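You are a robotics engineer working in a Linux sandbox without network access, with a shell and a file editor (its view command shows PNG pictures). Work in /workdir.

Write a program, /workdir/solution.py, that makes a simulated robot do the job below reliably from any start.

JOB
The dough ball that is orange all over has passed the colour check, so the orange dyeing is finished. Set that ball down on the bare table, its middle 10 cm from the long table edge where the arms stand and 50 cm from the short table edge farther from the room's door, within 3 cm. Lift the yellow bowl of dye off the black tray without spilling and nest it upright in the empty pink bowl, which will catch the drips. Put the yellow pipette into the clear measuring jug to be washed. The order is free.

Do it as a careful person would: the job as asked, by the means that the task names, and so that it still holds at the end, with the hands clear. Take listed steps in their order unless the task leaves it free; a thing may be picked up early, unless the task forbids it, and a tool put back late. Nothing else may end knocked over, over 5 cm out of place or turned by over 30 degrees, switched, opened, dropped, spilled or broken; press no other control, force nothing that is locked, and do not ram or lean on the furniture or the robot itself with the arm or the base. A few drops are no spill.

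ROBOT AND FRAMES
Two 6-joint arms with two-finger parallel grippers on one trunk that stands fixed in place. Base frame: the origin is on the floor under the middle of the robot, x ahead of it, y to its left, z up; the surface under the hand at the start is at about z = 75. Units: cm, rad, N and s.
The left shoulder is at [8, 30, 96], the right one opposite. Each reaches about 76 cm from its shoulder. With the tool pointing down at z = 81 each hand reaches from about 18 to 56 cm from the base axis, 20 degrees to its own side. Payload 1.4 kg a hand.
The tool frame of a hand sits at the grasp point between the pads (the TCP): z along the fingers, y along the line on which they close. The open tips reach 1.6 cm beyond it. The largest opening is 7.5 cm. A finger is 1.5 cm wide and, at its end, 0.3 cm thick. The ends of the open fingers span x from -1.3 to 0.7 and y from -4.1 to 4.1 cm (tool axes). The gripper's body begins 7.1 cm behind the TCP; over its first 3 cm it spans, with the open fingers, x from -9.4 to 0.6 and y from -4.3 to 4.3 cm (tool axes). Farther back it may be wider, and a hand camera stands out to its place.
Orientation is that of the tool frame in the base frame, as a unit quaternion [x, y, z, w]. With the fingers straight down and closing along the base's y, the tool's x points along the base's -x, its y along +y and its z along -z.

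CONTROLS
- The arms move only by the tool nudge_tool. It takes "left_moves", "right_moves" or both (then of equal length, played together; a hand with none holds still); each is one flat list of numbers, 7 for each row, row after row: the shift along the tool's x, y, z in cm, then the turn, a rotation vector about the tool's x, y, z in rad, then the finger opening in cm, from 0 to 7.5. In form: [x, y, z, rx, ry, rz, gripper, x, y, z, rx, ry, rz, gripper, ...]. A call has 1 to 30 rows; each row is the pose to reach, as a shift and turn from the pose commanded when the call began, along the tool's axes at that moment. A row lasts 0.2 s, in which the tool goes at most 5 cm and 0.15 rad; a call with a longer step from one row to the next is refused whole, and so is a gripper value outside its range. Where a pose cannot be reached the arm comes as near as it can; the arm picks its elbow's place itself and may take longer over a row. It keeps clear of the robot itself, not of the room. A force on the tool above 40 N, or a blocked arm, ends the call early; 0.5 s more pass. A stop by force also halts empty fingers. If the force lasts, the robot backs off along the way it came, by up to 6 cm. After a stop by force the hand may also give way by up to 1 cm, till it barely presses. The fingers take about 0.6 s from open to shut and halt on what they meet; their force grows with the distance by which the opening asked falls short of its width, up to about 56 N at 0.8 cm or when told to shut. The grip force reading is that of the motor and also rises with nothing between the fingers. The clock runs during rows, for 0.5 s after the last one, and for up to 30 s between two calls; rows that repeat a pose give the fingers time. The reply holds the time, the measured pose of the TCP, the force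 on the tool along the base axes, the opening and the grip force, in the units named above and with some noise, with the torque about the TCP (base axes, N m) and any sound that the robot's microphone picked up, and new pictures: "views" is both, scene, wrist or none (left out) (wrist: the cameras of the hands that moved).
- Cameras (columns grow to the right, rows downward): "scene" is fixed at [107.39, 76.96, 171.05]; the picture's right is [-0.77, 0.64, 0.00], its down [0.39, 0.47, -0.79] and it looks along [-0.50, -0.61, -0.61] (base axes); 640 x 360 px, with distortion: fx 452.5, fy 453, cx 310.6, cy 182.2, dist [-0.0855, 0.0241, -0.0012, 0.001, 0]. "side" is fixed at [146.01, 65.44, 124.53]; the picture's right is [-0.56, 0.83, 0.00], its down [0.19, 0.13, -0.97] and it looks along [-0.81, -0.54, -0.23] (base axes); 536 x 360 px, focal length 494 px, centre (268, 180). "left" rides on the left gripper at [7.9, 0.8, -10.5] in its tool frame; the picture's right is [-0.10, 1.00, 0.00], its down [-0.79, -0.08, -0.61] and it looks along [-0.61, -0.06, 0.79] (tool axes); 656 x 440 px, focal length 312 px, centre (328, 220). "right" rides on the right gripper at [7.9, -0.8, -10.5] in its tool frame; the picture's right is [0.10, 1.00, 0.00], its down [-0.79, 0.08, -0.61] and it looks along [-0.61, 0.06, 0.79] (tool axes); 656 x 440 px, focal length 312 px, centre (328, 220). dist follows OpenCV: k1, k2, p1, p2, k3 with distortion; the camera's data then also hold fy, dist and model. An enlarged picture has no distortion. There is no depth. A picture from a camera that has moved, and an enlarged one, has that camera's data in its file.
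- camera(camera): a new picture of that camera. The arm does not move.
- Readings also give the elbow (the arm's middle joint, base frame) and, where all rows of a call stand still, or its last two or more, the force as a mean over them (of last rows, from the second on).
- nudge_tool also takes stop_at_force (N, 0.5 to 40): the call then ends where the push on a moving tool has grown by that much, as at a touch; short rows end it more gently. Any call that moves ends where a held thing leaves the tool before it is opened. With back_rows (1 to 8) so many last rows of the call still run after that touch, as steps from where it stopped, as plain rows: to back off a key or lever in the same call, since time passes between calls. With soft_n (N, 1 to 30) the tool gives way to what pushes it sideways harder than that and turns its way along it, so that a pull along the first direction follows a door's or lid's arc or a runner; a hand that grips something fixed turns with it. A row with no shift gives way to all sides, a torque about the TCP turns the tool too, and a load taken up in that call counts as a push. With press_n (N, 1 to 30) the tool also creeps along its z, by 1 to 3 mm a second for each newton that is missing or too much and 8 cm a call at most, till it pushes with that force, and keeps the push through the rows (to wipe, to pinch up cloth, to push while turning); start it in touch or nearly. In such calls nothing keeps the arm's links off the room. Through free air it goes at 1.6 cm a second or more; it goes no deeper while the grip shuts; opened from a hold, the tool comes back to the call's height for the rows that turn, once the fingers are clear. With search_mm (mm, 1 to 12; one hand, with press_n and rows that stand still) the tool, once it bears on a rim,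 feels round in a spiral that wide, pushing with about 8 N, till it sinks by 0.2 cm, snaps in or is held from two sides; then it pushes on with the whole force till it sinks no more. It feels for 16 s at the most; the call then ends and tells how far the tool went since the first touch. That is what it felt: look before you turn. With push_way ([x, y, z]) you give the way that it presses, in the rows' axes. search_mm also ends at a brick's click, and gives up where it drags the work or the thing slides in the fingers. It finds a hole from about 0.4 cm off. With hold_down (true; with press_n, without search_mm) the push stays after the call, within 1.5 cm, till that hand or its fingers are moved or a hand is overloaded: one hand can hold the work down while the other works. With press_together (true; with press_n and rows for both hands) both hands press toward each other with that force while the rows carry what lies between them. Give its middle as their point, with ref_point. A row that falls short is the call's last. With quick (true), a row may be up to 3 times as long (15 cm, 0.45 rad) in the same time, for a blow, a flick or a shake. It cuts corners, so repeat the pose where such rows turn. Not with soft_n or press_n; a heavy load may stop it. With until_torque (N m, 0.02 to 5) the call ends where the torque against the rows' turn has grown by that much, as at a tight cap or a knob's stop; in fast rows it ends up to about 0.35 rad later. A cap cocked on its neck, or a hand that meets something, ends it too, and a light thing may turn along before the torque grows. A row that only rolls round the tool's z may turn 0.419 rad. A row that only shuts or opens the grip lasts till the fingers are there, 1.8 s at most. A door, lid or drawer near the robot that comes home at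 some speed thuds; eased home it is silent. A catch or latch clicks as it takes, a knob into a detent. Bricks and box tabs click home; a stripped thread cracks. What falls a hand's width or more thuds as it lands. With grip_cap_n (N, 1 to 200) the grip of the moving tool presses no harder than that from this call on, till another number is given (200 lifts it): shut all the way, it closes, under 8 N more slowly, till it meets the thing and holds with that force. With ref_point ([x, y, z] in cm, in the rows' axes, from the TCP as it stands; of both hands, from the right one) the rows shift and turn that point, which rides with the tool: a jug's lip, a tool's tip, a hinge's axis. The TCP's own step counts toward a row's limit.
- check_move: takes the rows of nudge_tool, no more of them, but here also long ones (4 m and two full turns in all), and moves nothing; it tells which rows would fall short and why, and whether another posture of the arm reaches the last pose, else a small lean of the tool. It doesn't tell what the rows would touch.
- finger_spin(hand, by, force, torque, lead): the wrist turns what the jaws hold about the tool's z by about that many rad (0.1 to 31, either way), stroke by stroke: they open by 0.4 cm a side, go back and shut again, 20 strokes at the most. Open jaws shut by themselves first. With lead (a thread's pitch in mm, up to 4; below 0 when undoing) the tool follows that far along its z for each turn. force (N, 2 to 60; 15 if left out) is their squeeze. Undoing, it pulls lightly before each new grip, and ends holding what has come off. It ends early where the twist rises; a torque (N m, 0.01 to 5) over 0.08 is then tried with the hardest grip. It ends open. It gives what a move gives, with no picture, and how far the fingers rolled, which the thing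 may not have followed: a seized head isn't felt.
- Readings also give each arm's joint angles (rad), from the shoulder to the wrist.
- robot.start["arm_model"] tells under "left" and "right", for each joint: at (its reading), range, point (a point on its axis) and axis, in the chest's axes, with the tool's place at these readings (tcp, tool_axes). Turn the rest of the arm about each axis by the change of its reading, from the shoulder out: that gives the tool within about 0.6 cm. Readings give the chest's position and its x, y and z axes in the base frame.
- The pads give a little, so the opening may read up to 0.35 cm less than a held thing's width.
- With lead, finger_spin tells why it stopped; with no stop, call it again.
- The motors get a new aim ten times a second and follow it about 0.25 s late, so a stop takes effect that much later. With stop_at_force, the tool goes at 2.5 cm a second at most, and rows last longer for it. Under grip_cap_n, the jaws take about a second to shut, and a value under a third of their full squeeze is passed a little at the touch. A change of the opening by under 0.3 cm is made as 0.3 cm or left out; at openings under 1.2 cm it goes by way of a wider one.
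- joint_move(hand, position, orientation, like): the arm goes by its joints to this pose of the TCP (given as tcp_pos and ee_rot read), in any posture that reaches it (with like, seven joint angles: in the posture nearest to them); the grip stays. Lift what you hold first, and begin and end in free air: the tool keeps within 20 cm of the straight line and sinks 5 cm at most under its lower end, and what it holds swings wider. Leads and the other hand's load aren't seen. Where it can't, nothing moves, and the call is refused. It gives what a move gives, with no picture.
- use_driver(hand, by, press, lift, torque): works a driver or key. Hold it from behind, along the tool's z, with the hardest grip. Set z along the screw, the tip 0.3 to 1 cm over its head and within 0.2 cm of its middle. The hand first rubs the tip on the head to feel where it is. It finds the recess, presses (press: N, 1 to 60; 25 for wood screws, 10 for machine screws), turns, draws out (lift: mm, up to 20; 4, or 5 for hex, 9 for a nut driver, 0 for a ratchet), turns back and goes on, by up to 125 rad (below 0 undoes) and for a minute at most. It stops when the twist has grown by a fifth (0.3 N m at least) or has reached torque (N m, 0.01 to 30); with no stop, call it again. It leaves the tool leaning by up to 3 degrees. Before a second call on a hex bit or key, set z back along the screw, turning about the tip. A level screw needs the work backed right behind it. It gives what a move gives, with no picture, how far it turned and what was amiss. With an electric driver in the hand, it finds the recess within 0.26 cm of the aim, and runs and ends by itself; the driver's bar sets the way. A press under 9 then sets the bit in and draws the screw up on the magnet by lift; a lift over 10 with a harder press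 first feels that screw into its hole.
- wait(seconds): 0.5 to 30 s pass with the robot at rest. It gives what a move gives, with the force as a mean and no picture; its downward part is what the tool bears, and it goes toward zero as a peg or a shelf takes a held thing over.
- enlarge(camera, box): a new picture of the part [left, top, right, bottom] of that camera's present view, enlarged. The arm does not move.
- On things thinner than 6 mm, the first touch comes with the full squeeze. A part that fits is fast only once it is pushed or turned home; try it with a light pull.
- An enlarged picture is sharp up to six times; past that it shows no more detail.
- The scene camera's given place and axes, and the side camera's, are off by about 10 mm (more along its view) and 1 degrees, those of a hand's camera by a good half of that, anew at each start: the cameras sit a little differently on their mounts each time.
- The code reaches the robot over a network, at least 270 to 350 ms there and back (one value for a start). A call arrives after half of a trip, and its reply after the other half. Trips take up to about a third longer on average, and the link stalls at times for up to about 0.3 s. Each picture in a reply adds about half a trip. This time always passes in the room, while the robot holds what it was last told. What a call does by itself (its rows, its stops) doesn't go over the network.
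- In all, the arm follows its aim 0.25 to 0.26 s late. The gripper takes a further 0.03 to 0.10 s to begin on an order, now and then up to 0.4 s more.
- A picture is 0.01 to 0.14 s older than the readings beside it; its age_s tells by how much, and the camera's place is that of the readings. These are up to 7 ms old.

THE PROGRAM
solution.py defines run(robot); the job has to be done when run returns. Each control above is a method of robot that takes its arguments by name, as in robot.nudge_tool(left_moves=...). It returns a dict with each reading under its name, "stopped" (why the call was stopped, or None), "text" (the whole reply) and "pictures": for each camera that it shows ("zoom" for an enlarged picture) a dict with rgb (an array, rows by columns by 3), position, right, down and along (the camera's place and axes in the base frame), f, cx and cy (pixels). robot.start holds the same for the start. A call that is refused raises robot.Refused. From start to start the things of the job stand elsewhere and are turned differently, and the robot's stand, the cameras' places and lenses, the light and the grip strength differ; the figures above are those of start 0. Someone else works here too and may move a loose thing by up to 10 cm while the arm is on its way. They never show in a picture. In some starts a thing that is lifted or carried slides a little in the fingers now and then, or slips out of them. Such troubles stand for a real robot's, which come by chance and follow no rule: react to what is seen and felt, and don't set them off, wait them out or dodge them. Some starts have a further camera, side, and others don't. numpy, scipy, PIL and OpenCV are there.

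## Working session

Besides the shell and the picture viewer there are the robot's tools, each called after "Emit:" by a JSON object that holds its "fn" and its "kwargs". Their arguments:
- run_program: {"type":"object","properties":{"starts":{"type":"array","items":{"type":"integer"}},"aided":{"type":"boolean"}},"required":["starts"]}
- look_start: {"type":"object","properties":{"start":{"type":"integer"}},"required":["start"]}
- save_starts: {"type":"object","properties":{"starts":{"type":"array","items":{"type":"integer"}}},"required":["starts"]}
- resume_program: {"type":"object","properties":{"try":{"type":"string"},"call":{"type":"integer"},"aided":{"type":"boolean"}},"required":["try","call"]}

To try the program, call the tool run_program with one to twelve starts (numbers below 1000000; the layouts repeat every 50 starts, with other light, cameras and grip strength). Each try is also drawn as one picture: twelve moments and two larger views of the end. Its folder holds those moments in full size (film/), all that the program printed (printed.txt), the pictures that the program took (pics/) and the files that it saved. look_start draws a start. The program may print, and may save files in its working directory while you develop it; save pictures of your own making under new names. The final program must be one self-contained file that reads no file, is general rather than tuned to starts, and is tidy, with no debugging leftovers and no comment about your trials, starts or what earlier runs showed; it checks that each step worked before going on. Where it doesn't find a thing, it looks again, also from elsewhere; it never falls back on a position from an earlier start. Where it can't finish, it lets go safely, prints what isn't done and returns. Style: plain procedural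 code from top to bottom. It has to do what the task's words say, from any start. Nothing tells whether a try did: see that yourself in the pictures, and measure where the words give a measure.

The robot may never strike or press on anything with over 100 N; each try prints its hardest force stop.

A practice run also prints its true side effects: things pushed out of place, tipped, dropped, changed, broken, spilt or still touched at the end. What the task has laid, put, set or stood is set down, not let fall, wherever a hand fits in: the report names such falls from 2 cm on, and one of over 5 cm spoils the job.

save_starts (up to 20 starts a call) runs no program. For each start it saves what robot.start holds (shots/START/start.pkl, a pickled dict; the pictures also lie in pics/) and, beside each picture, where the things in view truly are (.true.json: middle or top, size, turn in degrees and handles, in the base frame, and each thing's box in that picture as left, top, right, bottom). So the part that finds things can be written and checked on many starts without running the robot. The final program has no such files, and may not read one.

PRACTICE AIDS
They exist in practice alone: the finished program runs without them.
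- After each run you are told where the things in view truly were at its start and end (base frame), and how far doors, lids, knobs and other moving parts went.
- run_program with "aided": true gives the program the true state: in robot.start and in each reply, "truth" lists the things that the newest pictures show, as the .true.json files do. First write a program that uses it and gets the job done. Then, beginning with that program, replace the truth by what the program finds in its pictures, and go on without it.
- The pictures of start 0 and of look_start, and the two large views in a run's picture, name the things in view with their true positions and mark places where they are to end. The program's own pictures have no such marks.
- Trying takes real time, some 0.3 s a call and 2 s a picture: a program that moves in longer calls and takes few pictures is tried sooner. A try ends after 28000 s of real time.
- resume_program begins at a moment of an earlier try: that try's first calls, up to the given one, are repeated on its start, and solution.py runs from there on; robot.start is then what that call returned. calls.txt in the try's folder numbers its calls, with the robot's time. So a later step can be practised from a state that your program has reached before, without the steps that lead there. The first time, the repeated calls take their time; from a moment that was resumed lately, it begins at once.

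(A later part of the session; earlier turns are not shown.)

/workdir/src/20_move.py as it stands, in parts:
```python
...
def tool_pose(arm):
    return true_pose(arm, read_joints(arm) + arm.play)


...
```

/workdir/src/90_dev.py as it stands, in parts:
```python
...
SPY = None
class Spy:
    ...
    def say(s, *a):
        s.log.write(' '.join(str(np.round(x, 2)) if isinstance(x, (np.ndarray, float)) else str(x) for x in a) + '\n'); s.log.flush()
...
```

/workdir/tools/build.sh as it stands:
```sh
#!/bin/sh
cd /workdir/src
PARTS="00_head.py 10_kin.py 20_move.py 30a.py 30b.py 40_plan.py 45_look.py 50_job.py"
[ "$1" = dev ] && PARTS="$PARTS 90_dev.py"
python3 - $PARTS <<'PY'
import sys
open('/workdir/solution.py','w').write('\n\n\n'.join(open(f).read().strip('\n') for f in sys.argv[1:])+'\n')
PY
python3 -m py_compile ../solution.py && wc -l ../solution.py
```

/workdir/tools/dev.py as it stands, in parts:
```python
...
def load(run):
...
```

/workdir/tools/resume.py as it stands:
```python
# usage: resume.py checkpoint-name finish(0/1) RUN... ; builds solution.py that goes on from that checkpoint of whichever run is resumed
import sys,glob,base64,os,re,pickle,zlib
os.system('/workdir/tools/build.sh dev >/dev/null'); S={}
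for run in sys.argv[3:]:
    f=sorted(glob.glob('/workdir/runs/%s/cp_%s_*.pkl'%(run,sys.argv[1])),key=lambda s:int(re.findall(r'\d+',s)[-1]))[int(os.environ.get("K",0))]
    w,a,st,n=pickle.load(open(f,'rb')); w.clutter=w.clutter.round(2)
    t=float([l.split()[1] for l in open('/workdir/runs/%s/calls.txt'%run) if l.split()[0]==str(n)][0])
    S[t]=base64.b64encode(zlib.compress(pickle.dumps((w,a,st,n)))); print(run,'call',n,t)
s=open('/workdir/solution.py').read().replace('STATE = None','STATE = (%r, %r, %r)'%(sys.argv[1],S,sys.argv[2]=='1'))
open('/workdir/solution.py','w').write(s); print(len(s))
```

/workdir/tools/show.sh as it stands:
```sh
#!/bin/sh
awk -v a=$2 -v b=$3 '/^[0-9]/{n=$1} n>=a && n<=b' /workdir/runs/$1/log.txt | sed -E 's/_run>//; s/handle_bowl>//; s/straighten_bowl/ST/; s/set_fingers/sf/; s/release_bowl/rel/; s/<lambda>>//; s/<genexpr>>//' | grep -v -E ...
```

```bash
cd /workdir && python3 - <<'EOF'
from PIL import Image
import glob,pickle,re
K=pickle.load(open('runs/054_start110/log.pkl','rb'))
ns=[k['n'] for k in K if 'bowl_done' in k['chain'] and 'bowl_in_pink' in k['chain']]
print(ns)
fs=sorted(glob.glob('runs/054_start110/pics/*_left.png'))
have={int(re.findall(r'(\d+)_left',f)[0]):f for f in fs}
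sel=[99,109,175,243,305,360,414,424,486,547,608]
sel=[min(ns,key=lambda n:abs(n-s)) for s in sel]
im=Image.new('RGB',(4*440,3*295))
for i,n in enumerate(sel):
    f=have.get(n) or have.get(n+1) or have.get(n-1)
    im.paste(Image.open(f).resize((440,295)),((i%4)*440,(i//4)*295))
im.save('out/m.png'); print(sel)
EOF
```

```text
[99, 109, 111, 165, 175, 177, 234, 242, 244, 296, 304, 306, 360, 362, 414, 424, 426, 477, 485, 487, 538, 546, 548, 600, 608]Traceback (most recent call last):
    fp.seek(0)
    ^^^^^^^
AttributeError: 'NoneType' object has no attribute 'seek'

During handling of the above exception, another exception occurred:

Traceback (most recent call last):
  File "<stdin>", line 13, in <module>
AttributeError: 'NoneType' object has no attribute 'read'
```

View /workdir/out/m.png

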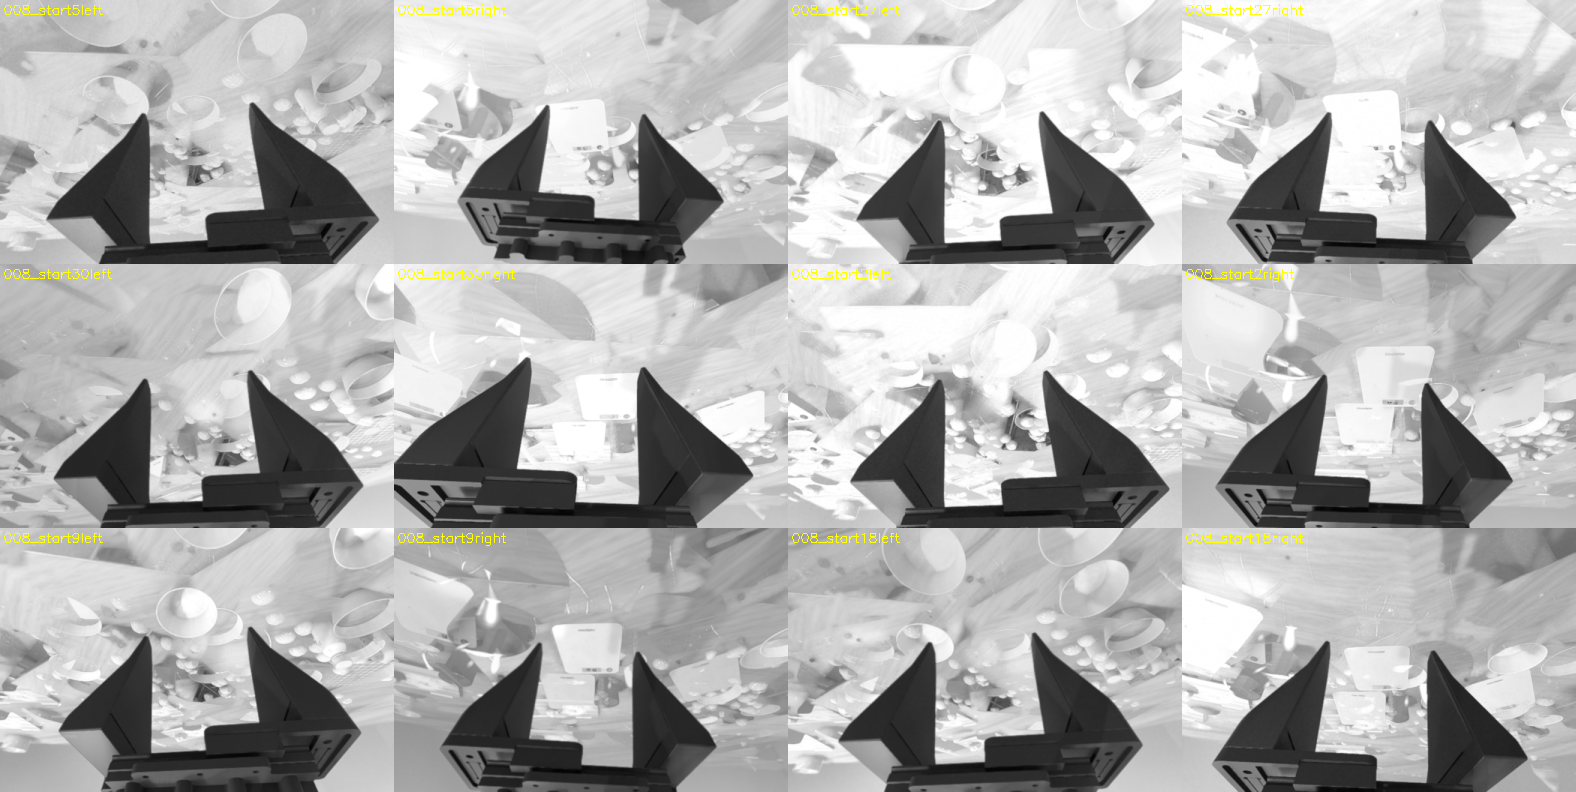

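```bash
cd /workdir && python3 - <<'EOF'
from PIL import Image, ImageDraw
import glob,pickle,re
K=pickle.load(open('runs/054_start110/log.pkl','rb'))
fs=sorted(glob.glob('runs/054_start110/pics/*.png'),key=lambda f:int(re.findall(r'(\d+)_[a-z]+\.png',f)[0]))
fs=[f for f in fs if '/000_' not in f]
print(len(fs),len(K),[f.split('/')[-1] for f in fs[:5]],[k['n'] for k in K[:5]])
idx={k['n']:f for k,f in zip(K,fs)}
sel=[99,109,175,242,304,360,414,424,485,546,600,608]
im=Image.new('RGB',(4*440,3*295))
for i,n in enumerate(sel):
    p=Image.open(idx[n]).convert('RGB').resize((440,295)); ImageDraw.Draw(p).text((4,4),str(n),fill=(0,255,0))
    im.paste(p,((i%4)*440,(i//4)*295))
im.save('out/spill110.png')
EOF
```

```text
112 112 ['005_left.png', '008_left.png', '010_left.png', '013_left.png', '017_right.png'] [4, 6, 8, 10, 13]
```

View /workdir/out/spill110.png

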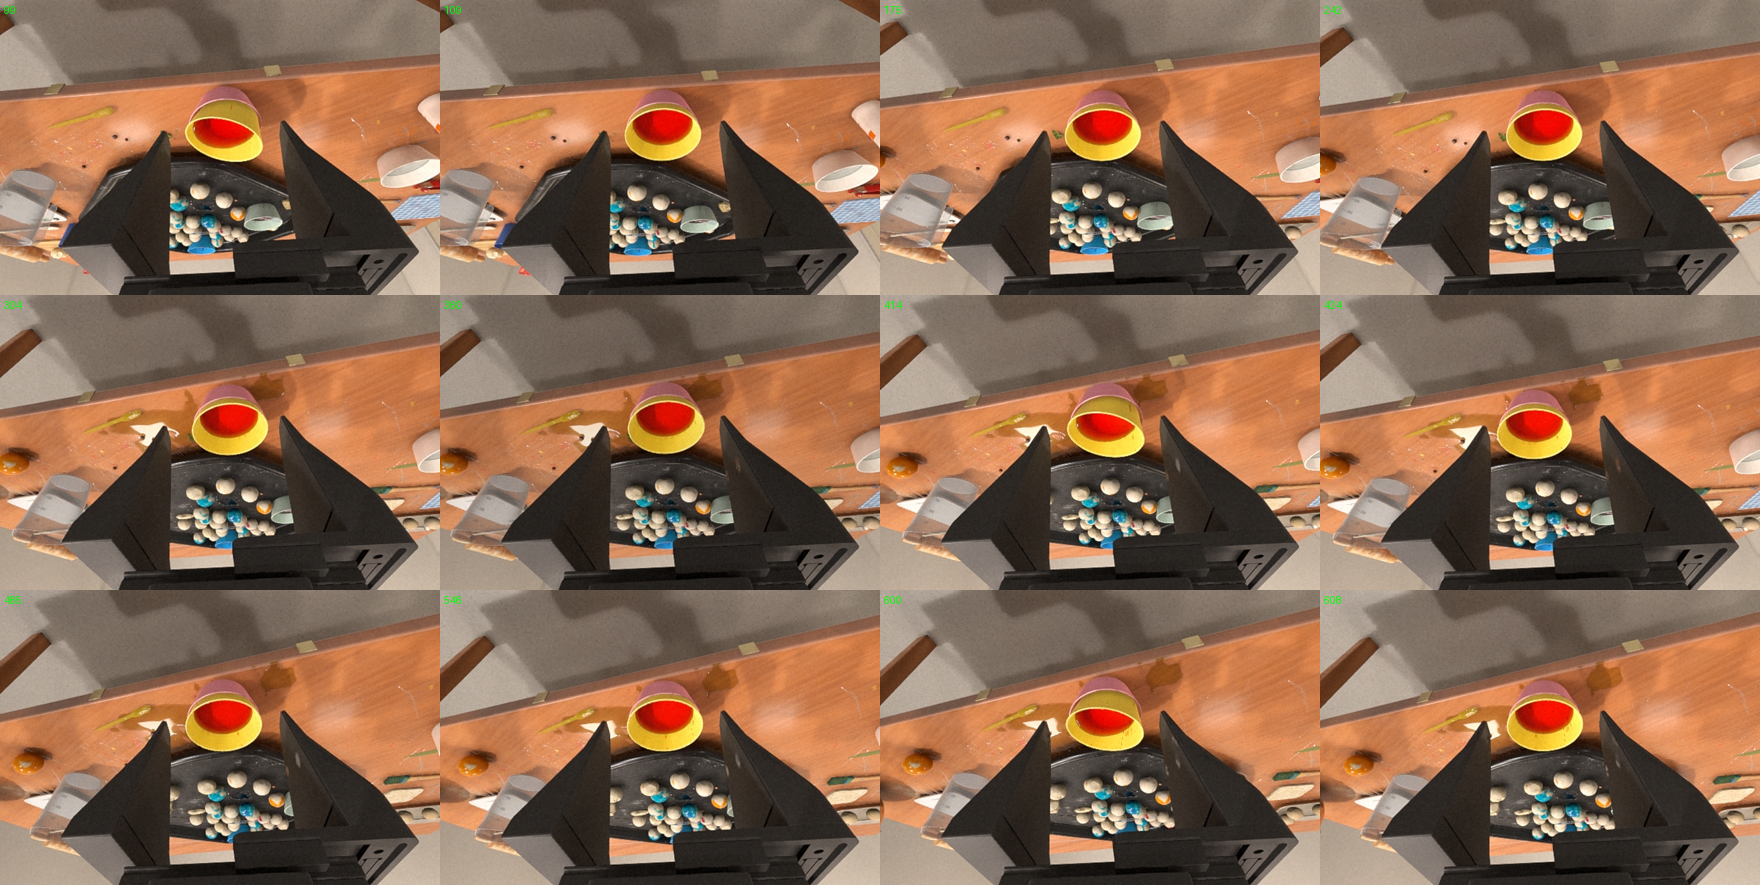

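```bash
cd /workdir && python3 - <<'EOF'
from PIL import Image, ImageDraw
import glob,pickle,re
K=pickle.load(open('runs/054_start110/log.pkl','rb'))
fs=sorted(glob.glob('runs/054_start110/pics/*.png'),key=lambda f:int(re.findall(r'(\d+)_[a-z]+\.png',f)[0]))
fs=[f for f in fs if '/000_' not in f]
S=[(k['n'],k['chain'].split('>')[-1],f) for k,f in zip(K,fs) if 243<k['n']<305][-12:]
im=Image.new('RGB',(4*440,3*295))
for i,(n,c,f) in enumerate(S):
    p=Image.open(f).convert('RGB').resize((440,295)); ImageDraw.Draw(p).text((4,4),str(n)+c,fill=(0,255,0))
    im.paste(p,((i%4)*440,(i//4)*295))
im.save('out/spill110.png')
EOF
tools/show.sh 054_start110 286 304
```

```text
286 None camera left nest_bowl>look_at_held_bowl
   HELD [ 2.24 -4.15  4.23] foot [44.93 26.3  83.49] tilt [ 0.06 -0.07] depth 3.49
   SEEN pink middle=[45.04 26.32 74.94] cover=0.5 fill=1.0 score=0.5
287 774.4 l nest_bowl>move 14 [42.6 30.9 83. ] D27.5 t31 r-24 F [0 0 0] gap 0.37 59.8  
      TRUE yellow [44.9 26.4 82.6] -17.0 1
         miss [-0.1 -0.1  0.3] 0.4 sag [ 0.9 -0.2  1.3]
288 781.3 l nest_bowl>let_bowl_in>move 30 [42.8 30.7 82.7] D29.6 t29 r-24 F [-4  1 -1] gap 0.37 60.2  
      TRUE yellow [45.  26.4 81.3] -16.0 13
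289 782.3 l nest_bowl>let_bowl_in>move 1 [42.8 30.6 82.7] D29.6 t29 r-24 F [-2  1 -2] gap 0.37 59.7  
         miss [ 0.  -0.   0.5] 0.7 sag [ 0.9 -0.2  1.3]
290 785.5 l nest_bowl>let_bowl_in>move 12 [42.6 30.6 82. ] D29.3 t29 r-23 F [-2  0  2] gap 0.37 59.8  
      TRUE yellow [44.7 26.4 80.5] -17.0 14
         miss [ 0.3 -0.2  0.9] 1.6 sag [ 0.9 -0.2  1.3]
291 787.1 l nest_bowl>let_bowl_in>sf 4 [42.6 30.6 82. ] D29.3 t29 r-23 F [-1  1  2] gap 0.44 9.5  
292 789.6 l nest_bowl>let_bowl_in>back_off>sf 5 [42.5 30.6 82. ] D29.3 t28 r-24 F [ 0  0 -1] gap 3.03 0.1  
293 792.6 l nest_bowl>let_bowl_in>back_off>move 11 [41.8 30.3 84.9] D29.8 t28 r-24 F [ 0  1 -1] gap 3.03 0.0  
294 795.4 l nest_bowl>let_bowl_in>back_off>rise>move 10 [41.8 30.2 89.9] D32.2 t28 r-24 F [ 0 -1 -3] gap 3.03 0.0  
TRIAL let_bowl_in 294 shift 0.2 yaw 3 end 80.5 t14
295 799.7 l bowl_done>bowl_in_pink>face>travel 17 [31.  27.7 95.7] D33.2 t11 r1 F [ 1  1 -2] gap 7.47 0.0  
296 None camera left bowl_done>bowl_in_pink
   NOTE_NESTED None
      lean [  7.52 -11.88] centre [44.92 26.23 80.31] pink [45.06 26.01 75.  ]
   BOWL_DONE False
297 801.9 l bowl_in_pink>face>travel 4 [30.6 28.1 95.8] D33.0 t11 r1 F [ 3 -1  1] gap 7.47 0.0  
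298 None camera left bowl_in_pink
   NOTE_NESTED None
      lean [  7.62 -10.05] centre [44.91 26.18 80.13] pink [45.05 26.   75.  ]
   PLAN_STRAIGHTENING arm=left score=2.0
299 807.6 l ST>travel 20 [41.8 30.5 89.4] D41.1 t2 r49 F [-8  0 -1] gap 0.0 15.0  
300 810.7 l ST>settle>settle>move 11 [41.9 30.2 86.5] D39.8 t1 r49 F [-1  0  2] gap 0.0 14.2  
         settled [ 0.06 -0.09 -0.02] 0.2 at [41.86 30.19 86.65]
301 816.1 l ST>move 23 [41.6 30.8 83.6] D38.5 t1 r49 F [1 1 2] gap 0.0 14.5  
      TRUE yellow [45.  26.7 79.3] -22.0 
      TRUE pink [45.  26.7 77.7] -142.0 
         miss [ 0.1 -0.1  0. ] 0.4 sag [ 0.  -0.   0.1]
302 819.3 l ST>rise>move 12 [41.6 30.8 90.5] D41.0 t1 r49 F [ 0  0 -2] gap 0.0 15.0  
TRIAL ST 302 shift 0.5 yaw -2 end 79.3 t0
303 824.0 l bowl_done>bowl_in_pink>face>travel 19 [30.5 27.7 95.9] D32.9 t11 r1 F [3 1 1] gap 7.44 0.0  
304 None camera left bowl_done>bowl_in_pink
   NOTE_NESTED None
      lean [1.12 0.76] centre [44.75 26.55 79.48] pink [44.77 26.56 75.  ]
   BOWL_DONE True
```

View /workdir/out/spill110.png

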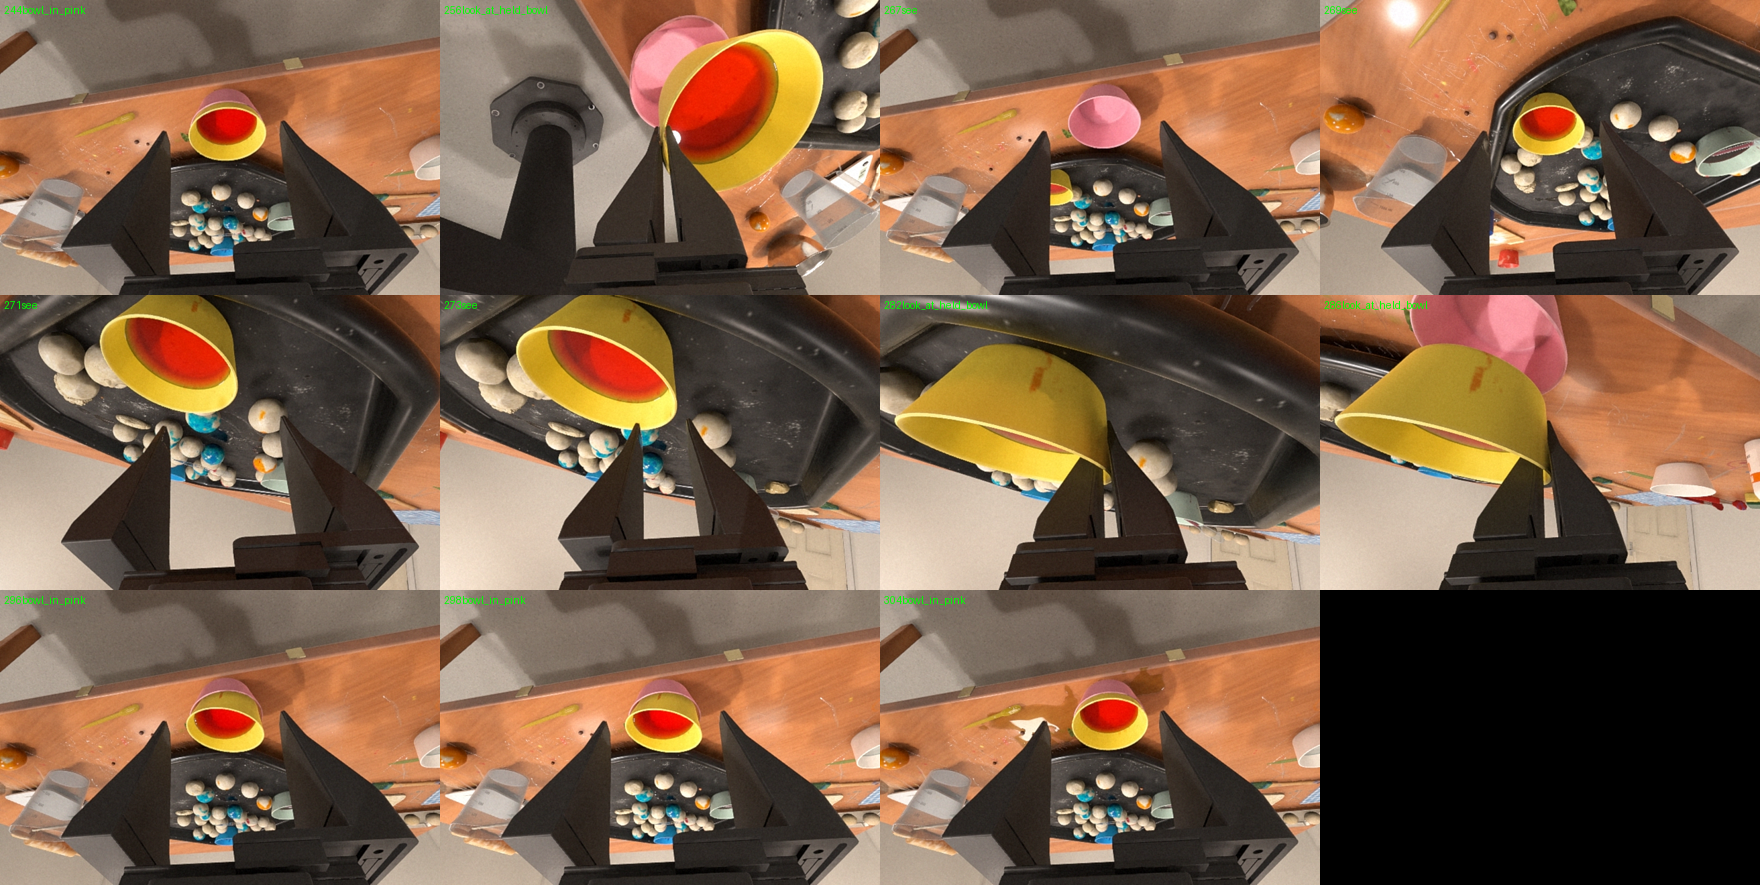

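```bash
cd /workdir && ls runs/054_start110 | grep cp_handle_bowl | tr '\n' ' '; cat > exps/chunk.py <<'EOF'

_send = send
def send(arm, commands, **o):
    if 'straighten_bowl' in [f.name for f in traceback.extract_stack()] and len(commands) > 15 and tool_pose(arm)[0][2] < 88:
        for k in range(0, len(commands), 2):
            _send(arm, commands[k:k + 2], **o)
            SPY.say('        ', [(t['centre'], t['yaw'], t['tilt']) for t in arm.reply['truth'] if t['name'] == 'plastic bowl' and t['centre'][1] < 55])
    else: _send(arm, commands, **o)
EOF
python3 - <<'EOF'
import glob,re
print(sorted(int(re.findall(r'\d+',s)[-1]) for s in glob.glob('/workdir/runs/054_start110/cp_handle_bowl_*')).index(296))
EOF
```

```text
cp_handle_bowl_132.pkl cp_handle_bowl_165.pkl cp_handle_bowl_202.pkl cp_handle_bowl_234.pkl cp_handle_bowl_264.pkl cp_handle_bowl_296.pkl cp_handle_bowl_328.pkl cp_handle_bowl_382.pkl cp_handle_bowl_414.pkl cp_handle_bowl_446.pkl cp_handle_bowl_477.pkl cp_handle_bowl_506.pkl cp_handle_bowl_538.pkl cp_handle_bowl_568.pkl cp_handle_bowl_600.pkl cp_handle_bowl_66.pkl cp_handle_bowl_99.pkl 7
```

```bash
cd /workdir && K=7 python3 tools/resume.py handle_bowl 0 054_start110 && cat exps/chunk.py >> solution.py && python3 -m py_compile solution.py
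```

```text
054_start110 call 296 800.0
161935
```

Emit:
{"fn": "resume_program", "kwargs": {"try": "054_start110", "call": 296, "aided": true}}

```text
start 110: the program ran to its end; ended at 828 s after 17 calls; force stops 0; side effects: pink bowl was pushed out of place; picture: runs/055_start110/film.png
truly, at the start (base frame, cm): all-orange dough ball middle [63.0, 20.0, 77.7], turned 90.0 degrees; craft table middle [102.0, 20.0, 37.5], turned 90.0 degrees; plastic bowl middle [66.0, 9.0, 78.0], turned 90.0 degrees; plastic bowl middle [45.0, 30.3, 77.7], turned -97.0 degrees; yellow pipette middle [45.0, 3.8, 75.5], turned 104.0 degrees; measuring jug middle [65.5, -20.0, 82.2], turned 0.0 degrees; scrap of dried leaf middle [50.8, 18.2, 75.2], turned 90.0 degrees; yellow pipette bulb middle [43.4, 9.0, 75.7], slid to -0.0 (shut 0.0, open 0.6); dark dried chickpea middle [51.3, 9.8, 75.3], turned 90.0 degrees; dark dried chickpea middle [50.1, 7.9, 75.4], turned 90.0 degrees; steel mixing bowl middle [57.0, -54.0, 80.2], turned 90.0 degrees; orange-dotted dough ball middle [70.5, 22.0, 77.4], turned 90.0 degrees; dark dried chickpea middle [59.4, -4.1, 75.4], turned 90.0 degrees; lid middle [47.5, 67.0, 86.1], turned 98.0 degrees; orange-flecked dough ball middle [72.5, 13.2, 77.4], turned 90.0 degrees; dye bottle middle [47.5, 67.0, 80.8], turned 98.0 degrees
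truly, at the end (base frame, cm): all-orange dough ball middle [50.3, -22.2, 77.4], turned 60.0 degrees; craft table middle [102.0, 20.0, 37.5], turned 90.0 degrees; plastic bowl middle [44.7, 26.2, 79.3], turned -20.0 degrees; plastic bowl middle [44.7, 26.2, 77.7], turned -140.0 degrees; yellow pipette middle [45.0, 3.8, 75.5], turned 104.0 degrees; measuring jug middle [65.5, -20.0, 82.2], turned 0.0 degrees; scrap of dried leaf middle [50.8, 18.2, 75.2], turned 90.0 degrees; dark dried chickpea middle [50.1, 7.9, 75.4], turned 90.0 degrees; orange-dotted dough ball middle [70.5, 22.0, 77.4], turned 90.0 degrees; steel mixing bowl middle [57.0, -54.0, 80.2], turned 90.0 degrees; lid middle [47.5, 67.0, 86.1], turned 98.0 degrees; split dough ball middle [77.1, 28.1, 77.4], turned 90.0 degrees; dye bottle middle [47.5, 67.0, 80.8], turned 98.0 degrees; orange-flecked dough ball middle [72.5, 13.2, 77.4], turned 90.0 degrees; blue-patched dough ball middle [77.2, 14.9, 77.5], turned 90.0 degrees; dark dried chickpea middle [59.4, -4.1, 75.4], turned 90.0 degrees
truly, parts that move: yellow pipette bulb slides from 0 (shut) to 6 (open) mm: -0 at the start, -0 to -0 on the way, -0 at the end; kitchen scale tare button slides from 0 (shut) to 2 (open) mm: -0 at the start, -0 to -0 on the way, -0 at the end
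```

```bash
cd /workdir && d=$(ls runs | tail -1); echo $d; W=200 tools/show.sh $d 299 999 x | grep -v TRUE
```

```text
055_start110
299 807.4 l ST>travel 21 [42.3 31.  89.8] D41.3 t2 r54 F [-1  0  0] gap 0.18 0.2  
300 810.5 l ST>settle>settle>move 11 [42.3 30.5 86.8] D40.0 t1 r54 F [-1  0  2] gap 0.0 14.7  
         settled [ 0.04 -0.06 -0.1 ] 0.2 at [42.28 30.48 86.92]
301 811.7 l ST>move 2 [42.4 30.5 86.7] D40.0 t1 r54 F [0 0 1] gap 0.0 14.4  
         [([44.7, 26.4, 80.5], -16.0, 14), ([44.9, 26.2, 77.7], -140.0, 0)]
302 812.9 l ST>move 2 [42.3 30.5 86.4] D39.9 t1 r54 F [-4  2  1] gap 0.0 14.8  
         [([44.7, 26.4, 80.5], -16.0, 14), ([44.9, 26.2, 77.7], -140.0, 0)]
303 814.2 l ST>move 2 [42.2 30.8 85.9] D39.6 t2 r55 F [ 0 -1  2] gap 0.0 14.5  
         [([44.7, 26.2, 79.3], -20.0, 0), ([44.7, 26.2, 77.7], -140.0, 0)]
304 815.4 l ST>move 2 [42.2 30.9 85.7] D39.4 t1 r55 F [1 0 1] gap 0.0 14.3  
         [([44.7, 26.2, 79.3], -20.0, 0), ([44.7, 26.2, 77.7], -140.0, 0)]
305 816.6 l ST>move 2 [42.1 30.9 85.3] D39.2 t1 r55 F [ 0 -1  2] gap 0.0 14.9  
         [([44.7, 26.2, 79.3], -20.0, 0), ([44.7, 26.2, 77.7], -140.0, 0)]
306 817.8 l ST>move 2 [42.1 31.  84.9] D39.0 t1 r55 F [0 0 2] gap 0.0 15.4  
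         [([44.7, 26.2, 79.3], -20.0, 0), ([44.7, 26.2, 77.7], -140.0, 0)]
307 819.0 l ST>move 2 [42.2 31.1 84.5] D39.0 t1 r55 F [ 0 -1  1] gap 0.0 14.7  
         [([44.7, 26.2, 79.3], -20.0, 0), ([44.7, 26.2, 77.7], -140.0, 0)]
308 820.2 l ST>move 2 [42.  31.1 84.1] D38.7 t1 r55 F [ 1 -1  3] gap 0.0 14.8  
         [([44.7, 26.2, 79.3], -20.0, 0), ([44.7, 26.2, 77.7], -140.0, 0)]
309 821.4 l ST>move 2 [42.  31.3 83.8] D38.7 t1 r55 F [-1  0  2] gap 0.0 14.8  
         [([44.7, 26.2, 79.3], -20.0, 0), ([44.7, 26.2, 77.7], -140.0, 0)]
310 822.6 l ST>move 2 [42.  31.3 83.6] D38.6 t1 r55 F [ 0 -1  2] gap 0.0 14.7  
         [([44.7, 26.2, 79.3], -20.0, 0), ([44.7, 26.2, 77.7], -140.0, 0)]
311 823.8 l ST>move 2 [42.  31.3 83.6] D38.6 t1 r55 F [0 0 3] gap 0.0 14.2  
         [([44.7, 26.2, 79.3], -20.0, 0), ([44.7, 26.2, 77.7], -140.0, 0)]
312 825.0 l ST>move 2 [42.  31.3 83.6] D38.6 t1 r55 F [0 0 1] gap 0.0 14.5  
         [([44.7, 26.2, 79.3], -20.0, 0), ([44.7, 26.2, 77.7], -140.0, 0)]
         miss [0.  0.1 0. ] 0.1 sag [0.1 0.  0.1]
313 828.2 l ST>rise>move 12 [42.  31.3 90.6] D41.3 t1 r55 F [ 0  0 -2] gap 0.0 14.7  
```

```bash
cd /workdir && cat > tools/seq.py <<'EOF'
import sys
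from PIL import Image, ImageDraw
import glob,pickle,re
run,key,lo,hi=sys.argv[1],sys.argv[2],int(sys.argv[3]),int(sys.argv[4])
K=pickle.load(open('/workdir/runs/%s/log.pkl'%run,'rb'))
fs=sorted(glob.glob('/workdir/runs/%s/pics/*.png'%run),key=lambda f:int(re.findall(r'(\d+)_[a-z]+\.png',f)[0]))
fs=[f for f in fs if '/000_' not in f]
S=[(k['n'],k['chain'].split('>')[-1],f) for k,f in zip(K,fs) if lo<=k['n']<=hi and re.search(key,k['chain'])][:20]
im=Image.new('RGB',(5*340,((len(S)+4)//5)*200))
for i,(n,c,f) in enumerate(S):
    p=Image.open(f).convert('RGB').crop((118,70,538,317)).resize((340,200)); ImageDraw.Draw(p).text((4,4),str(n)+c,fill=(0,255,0))
    im.paste(p,((i%5)*340,(i//5)*200))
im.save('/workdir/out/seq.png')
EOF
python3 tools/seq.py 054_start106 'bowl_done>bowl_in_pink' 0 999; grep -n -E "blocked|stay|joint_move" runs/054_start106/log.txt | head -5; grep TRIAL runs/054_start106/log.txt | tr '\n' '|' | cut -c1-100
```

```text
TRIAL let_bowl_in 91 shift 0.2 yaw 1 end 80.5 t12|TRIAL straighten_bowl 100 shift 0.1 yaw 0 end 79.3
```

View /workdir/out/seq.png

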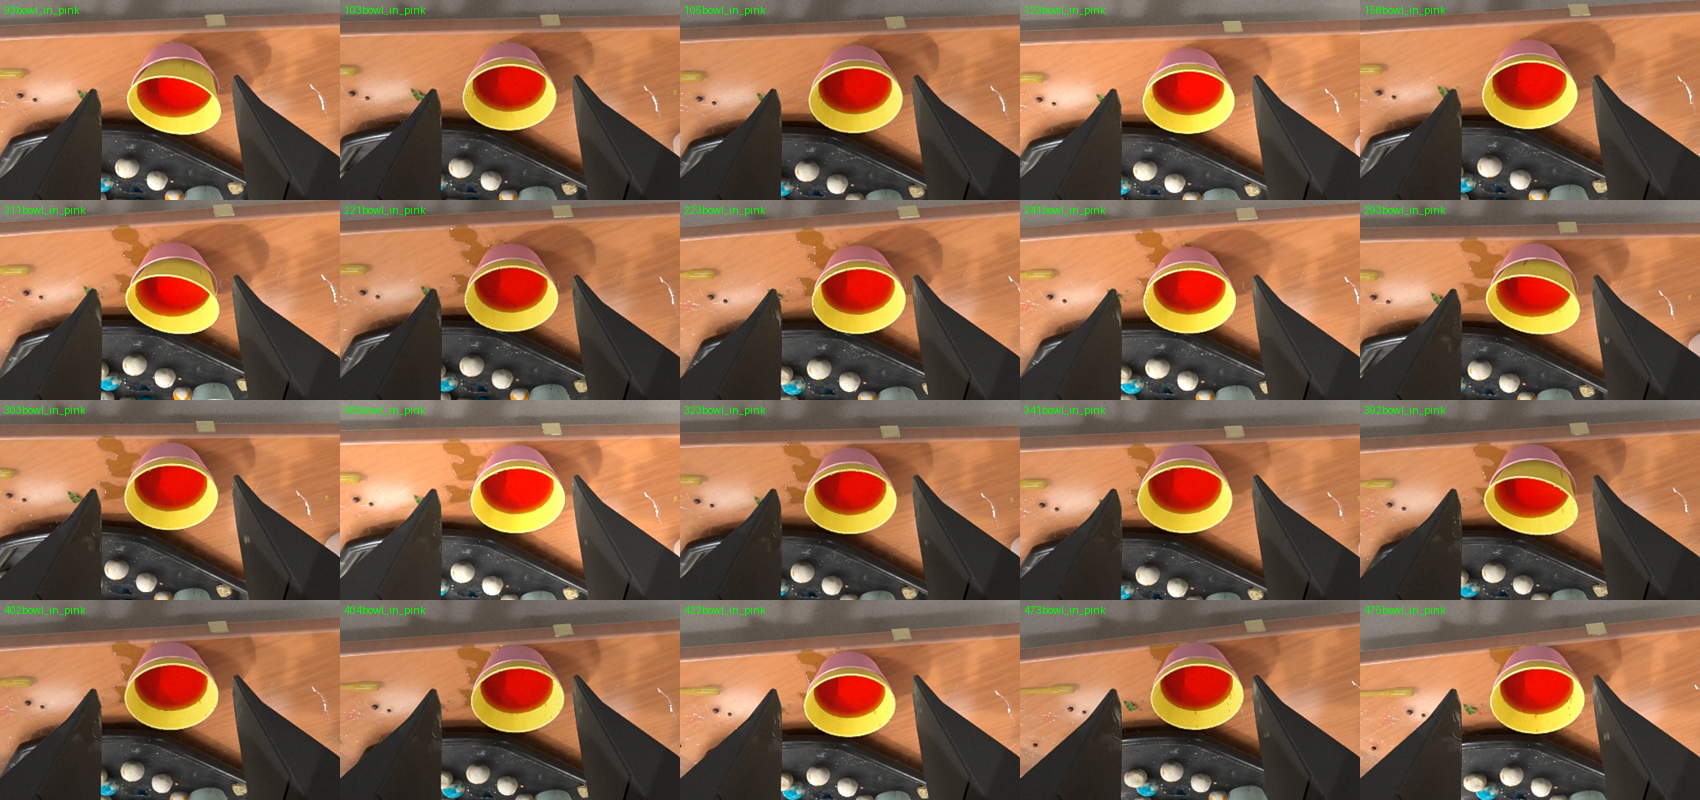

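```bash
cd /workdir && python3 tools/seq.py 054_start106 '.' 158 211; tools/show.sh 054_start106 159 174 | cut -c1-150; grep -n -i "blocked" runs/054_start106/printed.txt; awk '/^[0-9]/{c=$4} /settled/{print NR,c,$0}' runs/054_start106/log.txt | awk '{print}' | head -0
```

```text
159 460.8 l unnest>travel 30 [45.5 32.8 86.2] D30.2 t27 r86 F [1 0 1] gap 3.01 0.0  
160 463.2 l unnest>travel 8 [46.2 32.9 85.4] D29.6 t29 r94 F [0 0 1] gap 3.01 0.0  
161 466.7 l unnest>settle>settle>move 13 [46.2 32.8 81.6] D28.6 t29 r94 F [0 1 2] gap 3.01 0.0  
         settled [-0.09 -0.1  -0.07] 0.2 at [46.05 32.63 82.22]
      TRUE yellow [51.9 31.1 79.7] 87.0 7
      TRUE pink [52.1 31.2 78.1] 47.0 7
167 475.1 l unnest>grip>shut_on>sf 8 [46.3 32.9 81.5] D28.4 t30 r94 F [0 0 1] gap 0.48 58.0  
      TRUE yellow [52.1 31.3 79.8] 89.0 10
      TRUE pink [52.4 31.4 78.3] 49.0 10
168 478.2 l unnest>lift_bowl>move 11 [46.  32.8 84.7] D28.9 t29 r94 F [ 0  0 -4] gap 0.48 57.9  
      TRUE yellow [51.7 31.2 82.7] 88.0 8
      TRUE pink [51.9 31.7 77.7] 92.0 
169 481.8 l unnest>rise>move 14 [46.  32.8 88.8] D30.3 t29 r94 F [ 0  0 -4] gap 0.48 58.1  
      TRUE yellow [51.7 31.2 86.8] 88.0 8
170 None camera left unnest>look_at_held_bowl
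   HELD [-2.29  3.86  6.96] foot [52.27 31.27 84.27] tilt [-6.18 -1.94] depth 1.59
171 489.3 l unnest>set_down>travel 30 [64.2 15.8 85.7] D48.7 t24 r109 F [-11   5  -2] gap 0.48 57.5  
      TRUE yellow [68.3 11.9 83. ] 61.0 3
172 492.7 l unnest>set_down>travel 13 [66.7 13.8 83.5] D51.2 t23 r111 F [-7  3 -2] gap 0.48 58.4  
      TRUE yellow [70.6  9.5 80.6] 58.0 2
         miss [ 0.   0.4 -0.3] 1.3 sag [1.  0.1 1.4]
173 494.8 l unnest>set_down>settle>settle>move 6 [66.8 13.6 81.4] D51.0 t23 r110 F [ 3 -1 -1] gap 0.48 58.3  
      TRUE yellow [70.7  9.4 78.5] 58.0 2
         miss [-0.2  0.3 -0.6] 0.9 sag [ 1.1 -0.1  1.8]
174 496.5 l unnest>set_down>settle>settle 4 [66.8 13.3 81.4] D51.0 t23 r110 F [ 9 -4 -4] gap 0.48 58.1  
      TRUE yellow [70.6  9.  78.5] 58.0 1
1:A move was cut short: the hand is blocked
```

View /workdir/out/seq.png

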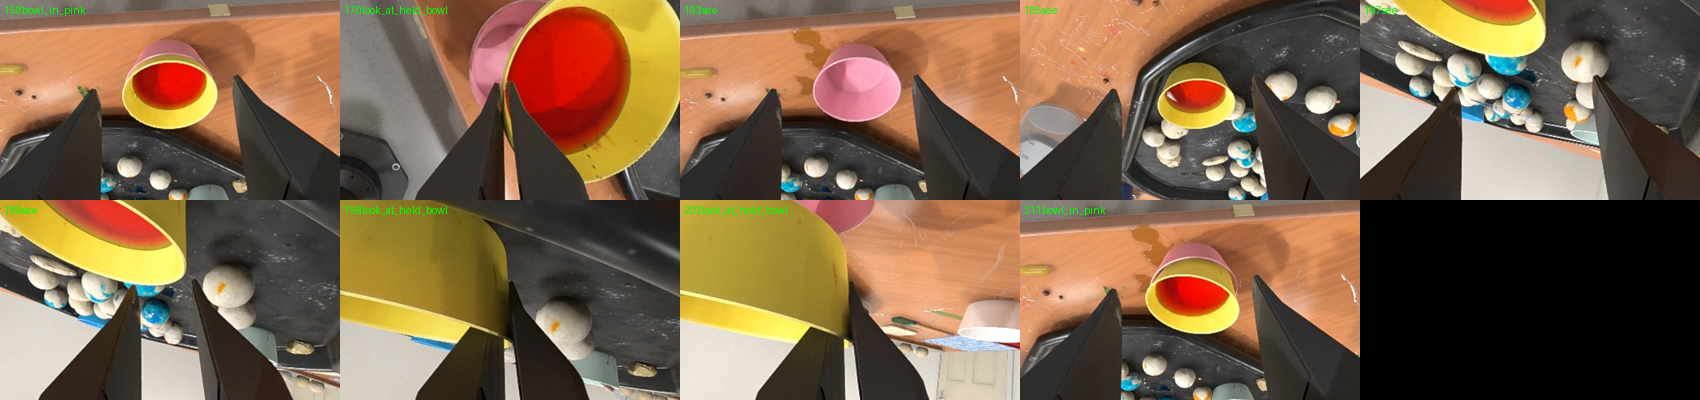

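```bash
cd /workdir && tools/show.sh 054_start157 210 232 | grep -v -E "miss|settled" | cut -c1-170; echo; tools/show.sh 054_start112 157 166 | grep -v -E "miss|settled" | cut -c1-170; echo;  tools/show.sh 054_start104 356 392 | grep -v -E "miss|settled" | cut -c1-170
```

```text
210 583.6 l unnest>lift_bowl>move 11 [45.4 33.3 85.8] D32.0 t32 r70 F [0 0 1] gap 0.0 45.1 stopped in row 7 (left hand): the held thing left the tool; the comma
      TRUE yellow [52.6 32.1 79.3] 51.0 
      TRUE pink [52.6 32.1 77.7] 91.0 
211 584.7 joint_move None unnest>lift_bowl>move>stay
212 586.5 l free_hands>sf 4 [45.8 33.5 86.4] D32.1 t33 r70 F [ 0  0 -2] gap 1.99 0.1  
213 589.7 l free_hands>rise>move 12 [45.8 33.5 93.4] D35.0 t33 r70 F [ 0  1 -2] gap 1.99 0.1  
214 596.6 l bowl_done>bowl_in_pink>face>travel 30 [37.8 32.6 95.9] D37.9 t12 r-3 F [3 0 1] gap 7.49 0.0  
215 598.3 l bowl_done>bowl_in_pink>face>travel 4 [37.7 32.6 96. ] D37.8 t12 r-4 F [3 0 0] gap 7.49 0.1  
216 None camera left bowl_done>bowl_in_pink
   NOTE_NESTED None
      lean [-0.35  0.41] centre [52.63 31.97 79.27] pink [52.62 31.98 75.  ]
   BOWL_DONE True
217 606.2 l unnest>travel 30 [46.4 31.8 86.2] D33.8 t30 r70 F [-2  1  1] gap 3.04 0.1  
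218 607.9 l unnest>travel 4 [46.4 31.8 86. ] D33.7 t31 r70 F [-1  1  1] gap 3.04 0.1  
219 611.3 l unnest>settle>settle>move 13 [46.6 31.8 82.3] D32.8 t31 r71 F [0 0 2] gap 3.04 0.1  
      TRUE yellow [52.7 31.2 79.3] 41.0 
      TRUE pink [52.7 31.2 77.7] 81.0 
225 620.4 l unnest>grip>shut_on>sf 8 [46.4 31.8 82.2] D32.6 t31 r71 F [-1  0  2] gap 0.51 59.3  
      TRUE yellow [52.8 31.5 79.8] 44.0 6
      TRUE pink [52.8 31.5 77.9] 84.0 2
226 623.5 l unnest>lift_bowl>move 11 [46.3 31.8 85.5] D33.2 t31 r71 F [ 1 -1 -4] gap 0.51 59.2  
      TRUE yellow [52.5 31.3 83. ] 44.0 6
227 627.2 l unnest>rise>move 14 [46.3 31.8 89.5] D34.6 t31 r71 F [ 1  0 -4] gap 0.51 59.6  
      TRUE yellow [52.5 31.3 87. ] 44.0 6
228 None camera left unnest>look_at_held_bowl
   HELD [-2.92  3.84  6.76] foot [53.04 31.23 84.31] tilt [-5.85  0.91] depth 1.53
229 634.7 l unnest>set_down>travel 30 [65.1 15.3 86.1] D49.6 t27 r105 F [-11   4  -2] gap 0.51 58.9  
      TRUE yellow [69.2 11.2 82.7] 2.0 2
230 638.0 l unnest>set_down>travel 12 [66.6 14.  83.8] D50.6 t27 r108 F [ 6 -2 -3] gap 0.51 58.9  
      TRUE yellow [70.4  9.6 80.3] -2.0 2
231 640.0 l unnest>set_down>settle>settle>move 6 [66.6 13.8 82.5] D50.3 t28 r107 F [ 6 -2 -2] gap 0.51 59.5  
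      TRUE yellow [70.5  9.5 79.1] -2.0 1
232 642.9 l unnest>set_down>move 10 [67.3 13.5 81.5] D50.2 t29 r107 F [ 4 -1  1] gap 0.43 58.7  
      TRUE yellow [71.6  9.3 78.3] 1.0 5

157 438.0 l unnest>rise>move 14 [39.  37.3 88.2] D28.7 t17 r101 F [ 0  0 -1] gap 0.0 44.2 stopped in row 5 (left hand): the held thing left the tool; the comman
      TRUE yellow [43.1 36.  81. ] 64.0 22
      TRUE pink [43.5 35.9 77.7] 173.0 
158 439.1 joint_move None unnest>rise>move>stay
159 440.9 l free_hands>sf 4 [39.8 37.4 88.8] D29.0 t19 r101 F [ 0 -1 -2] gap 1.99 0.0  
160 444.2 l free_hands>rise>move 12 [39.9 37.4 95.9] D33.5 t19 r101 F [ 1  0 -2] gap 1.99 0.0  
161 451.1 l bowl_done>bowl_in_pink>face>travel 30 [31.4 34.2 96. ] D33.9 t11 r-1 F [2 0 0] gap 7.49 0.1  
162 452.3 l bowl_done>bowl_in_pink>face>travel 2 [31.4 34.2 96. ] D33.9 t11 r-1 F [3 0 0] gap 7.49 0.1  
163 None camera left bowl_done>bowl_in_pink
   NOTE_NESTED None
      lean [18.28 -3.49] centre [43.29 35.95 80.19] pink [43.63 35.88 75.  ]
   BOWL_DONE False
164 454.6 l bowl_done>bowl_in_pink>face>travel 4 [29.9 34.  96.1] D32.9 t11 r-2 F [3 0 1] gap 7.49 0.1  
165 None camera left bowl_done>bowl_in_pink
   NOTE_NESTED None
      lean [18.13 -3.85] centre [43.3  35.91 80.19] pink [43.63 35.84 75.  ]
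   BOWL_DONE False
TRIAL dropped

356 976.0 l unnest>lift_bowl>move 11 [40.8 29.3 86.5] D30.1 t27 r72 F [1 0 0] gap 0.0 41.7 stopped in row 8 (left hand): the held thing left the tool; the comma
      TRUE yellow [46.1 29.3 79.3] -98.0 
      TRUE pink [46.1 29.3 77.7] 142.0 
357 977.1 joint_move None unnest>lift_bowl>move>stay
358 978.9 l free_hands>sf 4 [41.4 29.2 87.5] D30.4 t28 r72 F [ 2 -2 -2] gap 1.99 0.1  
359 982.2 l free_hands>rise>move 12 [41.4 29.2 94.4] D33.7 t28 r72 F [ 0  0 -3] gap 1.99 0.1  
360 989.1 l bowl_done>bowl_in_pink>face>travel 30 [32.7 29.7 96. ] D33.9 t13 r2 F [5 0 1] gap 7.48 0.0  
361 990.3 l bowl_done>bowl_in_pink>face>travel 2 [32.7 29.7 96. ] D33.9 t13 r2 F [ 3 -1  1] gap 7.48 0.0  
362 None camera left bowl_done>bowl_in_pink
   NOTE_NESTED None
      lean [0.54 0.85] centre [46.09 29.08 79.19] pink [46.1  29.09 75.  ]
   BOWL_DONE True
363 998.2 l unnest>travel 30 [40.6 31.  86.4] D26.7 t20 r103 F [ 0 -2  2] gap 3.01 0.1  
364 999.5 l unnest>travel 2 [40.6 31.  86.3] D26.7 t20 r103 F [ 0 -1  1] gap 3.01 0.0  
365 1002.9 l unnest>settle>settle>move 13 [40.7 30.7 82.4] D25.0 t20 r103 F [0 0 2] gap 3.01 0.1  
371 1011.5 l unnest>grip>shut_on>sf 8 [40.7 30.6 82.2] D24.8 t21 r104 F [0 0 0] gap 0.36 58.2  
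      TRUE yellow [45.9 28.1 79.6] -111.0 4
      TRUE pink [45.9 28.  77.9] 130.0 3
372 1014.2 l unnest>lift_bowl>move 11 [41.2 30.6 86.5] D26.3 t22 r103 F [1 0 0] gap 0.38 57.9 stopped in row 10 (left hand): the force on the tool passed its li
      TRUE yellow [46.4 28.5 84.5] -108.0 7
      TRUE pink [50.6 28.4 78.3] -104.0 9
373 1015.2 joint_move None unnest>lift_bowl>move>stay
      TRUE yellow [46.  28.5 84.4] -108.0 6
      TRUE pink [50.4 29.  77.7] -65.0 
374 1017.7 l free_hands>set_down>travel 8 [40.3 30.7 85.5] D25.8 t20 r104 F [0 0 0] gap 0.38 58.0  ['stops so far: 1, the hardest at 40 N']
      TRUE yellow [45.3 28.5 83.3] -108.0 4
375 1020.1 l free_hands>set_down>settle>settle>move 8 [41.8 30.7 84.9] D25.5 t24 r104 F [-2  0  6] gap 0.38 57.9  ['stops so far: 1, the hardest at 40 N']
      TRUE yellow [47.1 28.5 83.1] -108.0 8
      TRUE pink [51.4 29.2 78.2] -64.0 8
376 1022.2 l free_hands>set_down>settle>settle 6 [41.8 30.6 84.7] D25.5 t23 r104 F [-8  1 11] gap 0.38 58.2  ['stops so far: 1, the hardest at 40 N']
377 1024.1 l free_hands>set_down>travel 5 [40.2 30.8 84.9] D25.9 t19 r103 F [ 0 -1 -4] gap 0.38 58.7  ['stops so far: 1, the hardest at 40 N']
      TRUE yellow [45.2 28.6 82.6] -108.0 4
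      TRUE pink [50.7 29.2 78.8] -65.0 21
378 1026.3 l free_hands>set_down>settle>settle>move 7 [40.2 30.6 82.8] D25.1 t19 r103 F [0 1 0] gap 0.38 57.9  ['stops so far: 1, the hardest at 40 N']
      TRUE yellow [45.3 28.7 80.5] -108.0 4
      TRUE pink [50.5 29.2 79.8] -74.0 60
379 1028.4 l free_hands>set_down>settle>settle 6 [40.8 30.7 83.4] D25.2 t21 r104 F [ 1  0 -5] gap 0.38 57.7  ['stops so far: 1, the hardest at 40 N']
      TRUE yellow [45.9 28.6 81.2] -108.0 5
      TRUE pink [51.5 29.2 79.7] -69.0 48
380 1031.2 l free_hands>set_down>move 10 [40.5 30.8 81.7] D24.5 t20 r104 F [-1  0  1] gap 0.38 58.0  ['stops so far: 1, the hardest at 40 N']
      TRUE yellow [45.6 28.6 79.5] -108.0 4
      TRUE pink [50.4 29.1 79.7] -79.0 74
381 1032.5 l free_hands>set_down>relax 2 [40.5 30.8 81.6] D24.6 t20 r104 F [-2  0  1] gap 0.38 57.8  ['stops so far: 1, the hardest at 40 N']
382 1034.5 l free_hands>set_down>back_off>sf 5 [40.5 30.8 81.6] D24.6 t20 r104 F [-2  0  0] gap 2.98 0.7  ['stops so far: 1, the hardest at 40 N']
      TRUE yellow [45.  28.6 79.1] -107.0 14
383 1037.6 l free_hands>set_down>back_off>move 11 [40.1 30.9 84.7] D25.3 t20 r104 F [ 0 -1 -2] gap 2.98 0.2  ['stops so far: 1, the hardest at 40 N']
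      TRUE yellow [45.  28.8 77.7] -106.0 
      TRUE pink [53.1 29.3 80. ] -83.0 77
384 1040.5 l free_hands>set_down>back_off>rise>move 10 [40.1 31.  89.6] D27.9 t20 r104 F [ 0  0 -2] gap 2.98 0.1  ['stops so far: 1, the hardest at 40 N']
385 1047.3 l bowl_done>bowl_in_pink>face>travel 30 [32.  29.4 96.2] D33.4 t14 r1 F [ 1 -1  0] gap 7.5 0.1  ['stops so far: 1, the hardest at 40 N']
386 1048.6 l bowl_done>bowl_in_pink>face>travel 2 [32.  29.4 96.2] D33.4 t14 r1 F [ 1 -1  1] gap 7.5 0.0  ['stops so far: 1, the hardest at 40 N']
387 None camera left bowl_done>bowl_in_pink
388 1052.0 l bowl_done>bowl_in_pink>make_way>park>travel 10 [30.4 39.2 98.7] D36.2 t10 r2 F [-3 -2 -2] gap 7.5 0.0  ['stops so far: 1, the hardest at 40 N']
389 1058.9 r bowl_done>bowl_in_pink>face>travel 30 [32.6  9.6 98. ] D50.5 t17 r3 F [-1 -1  0] gap 7.5 0.1  ['stops so far: 1, the hardest at 40 N']
390 None camera right bowl_done>bowl_in_pink
   BOWL_DONE False
TRIAL dropped
```

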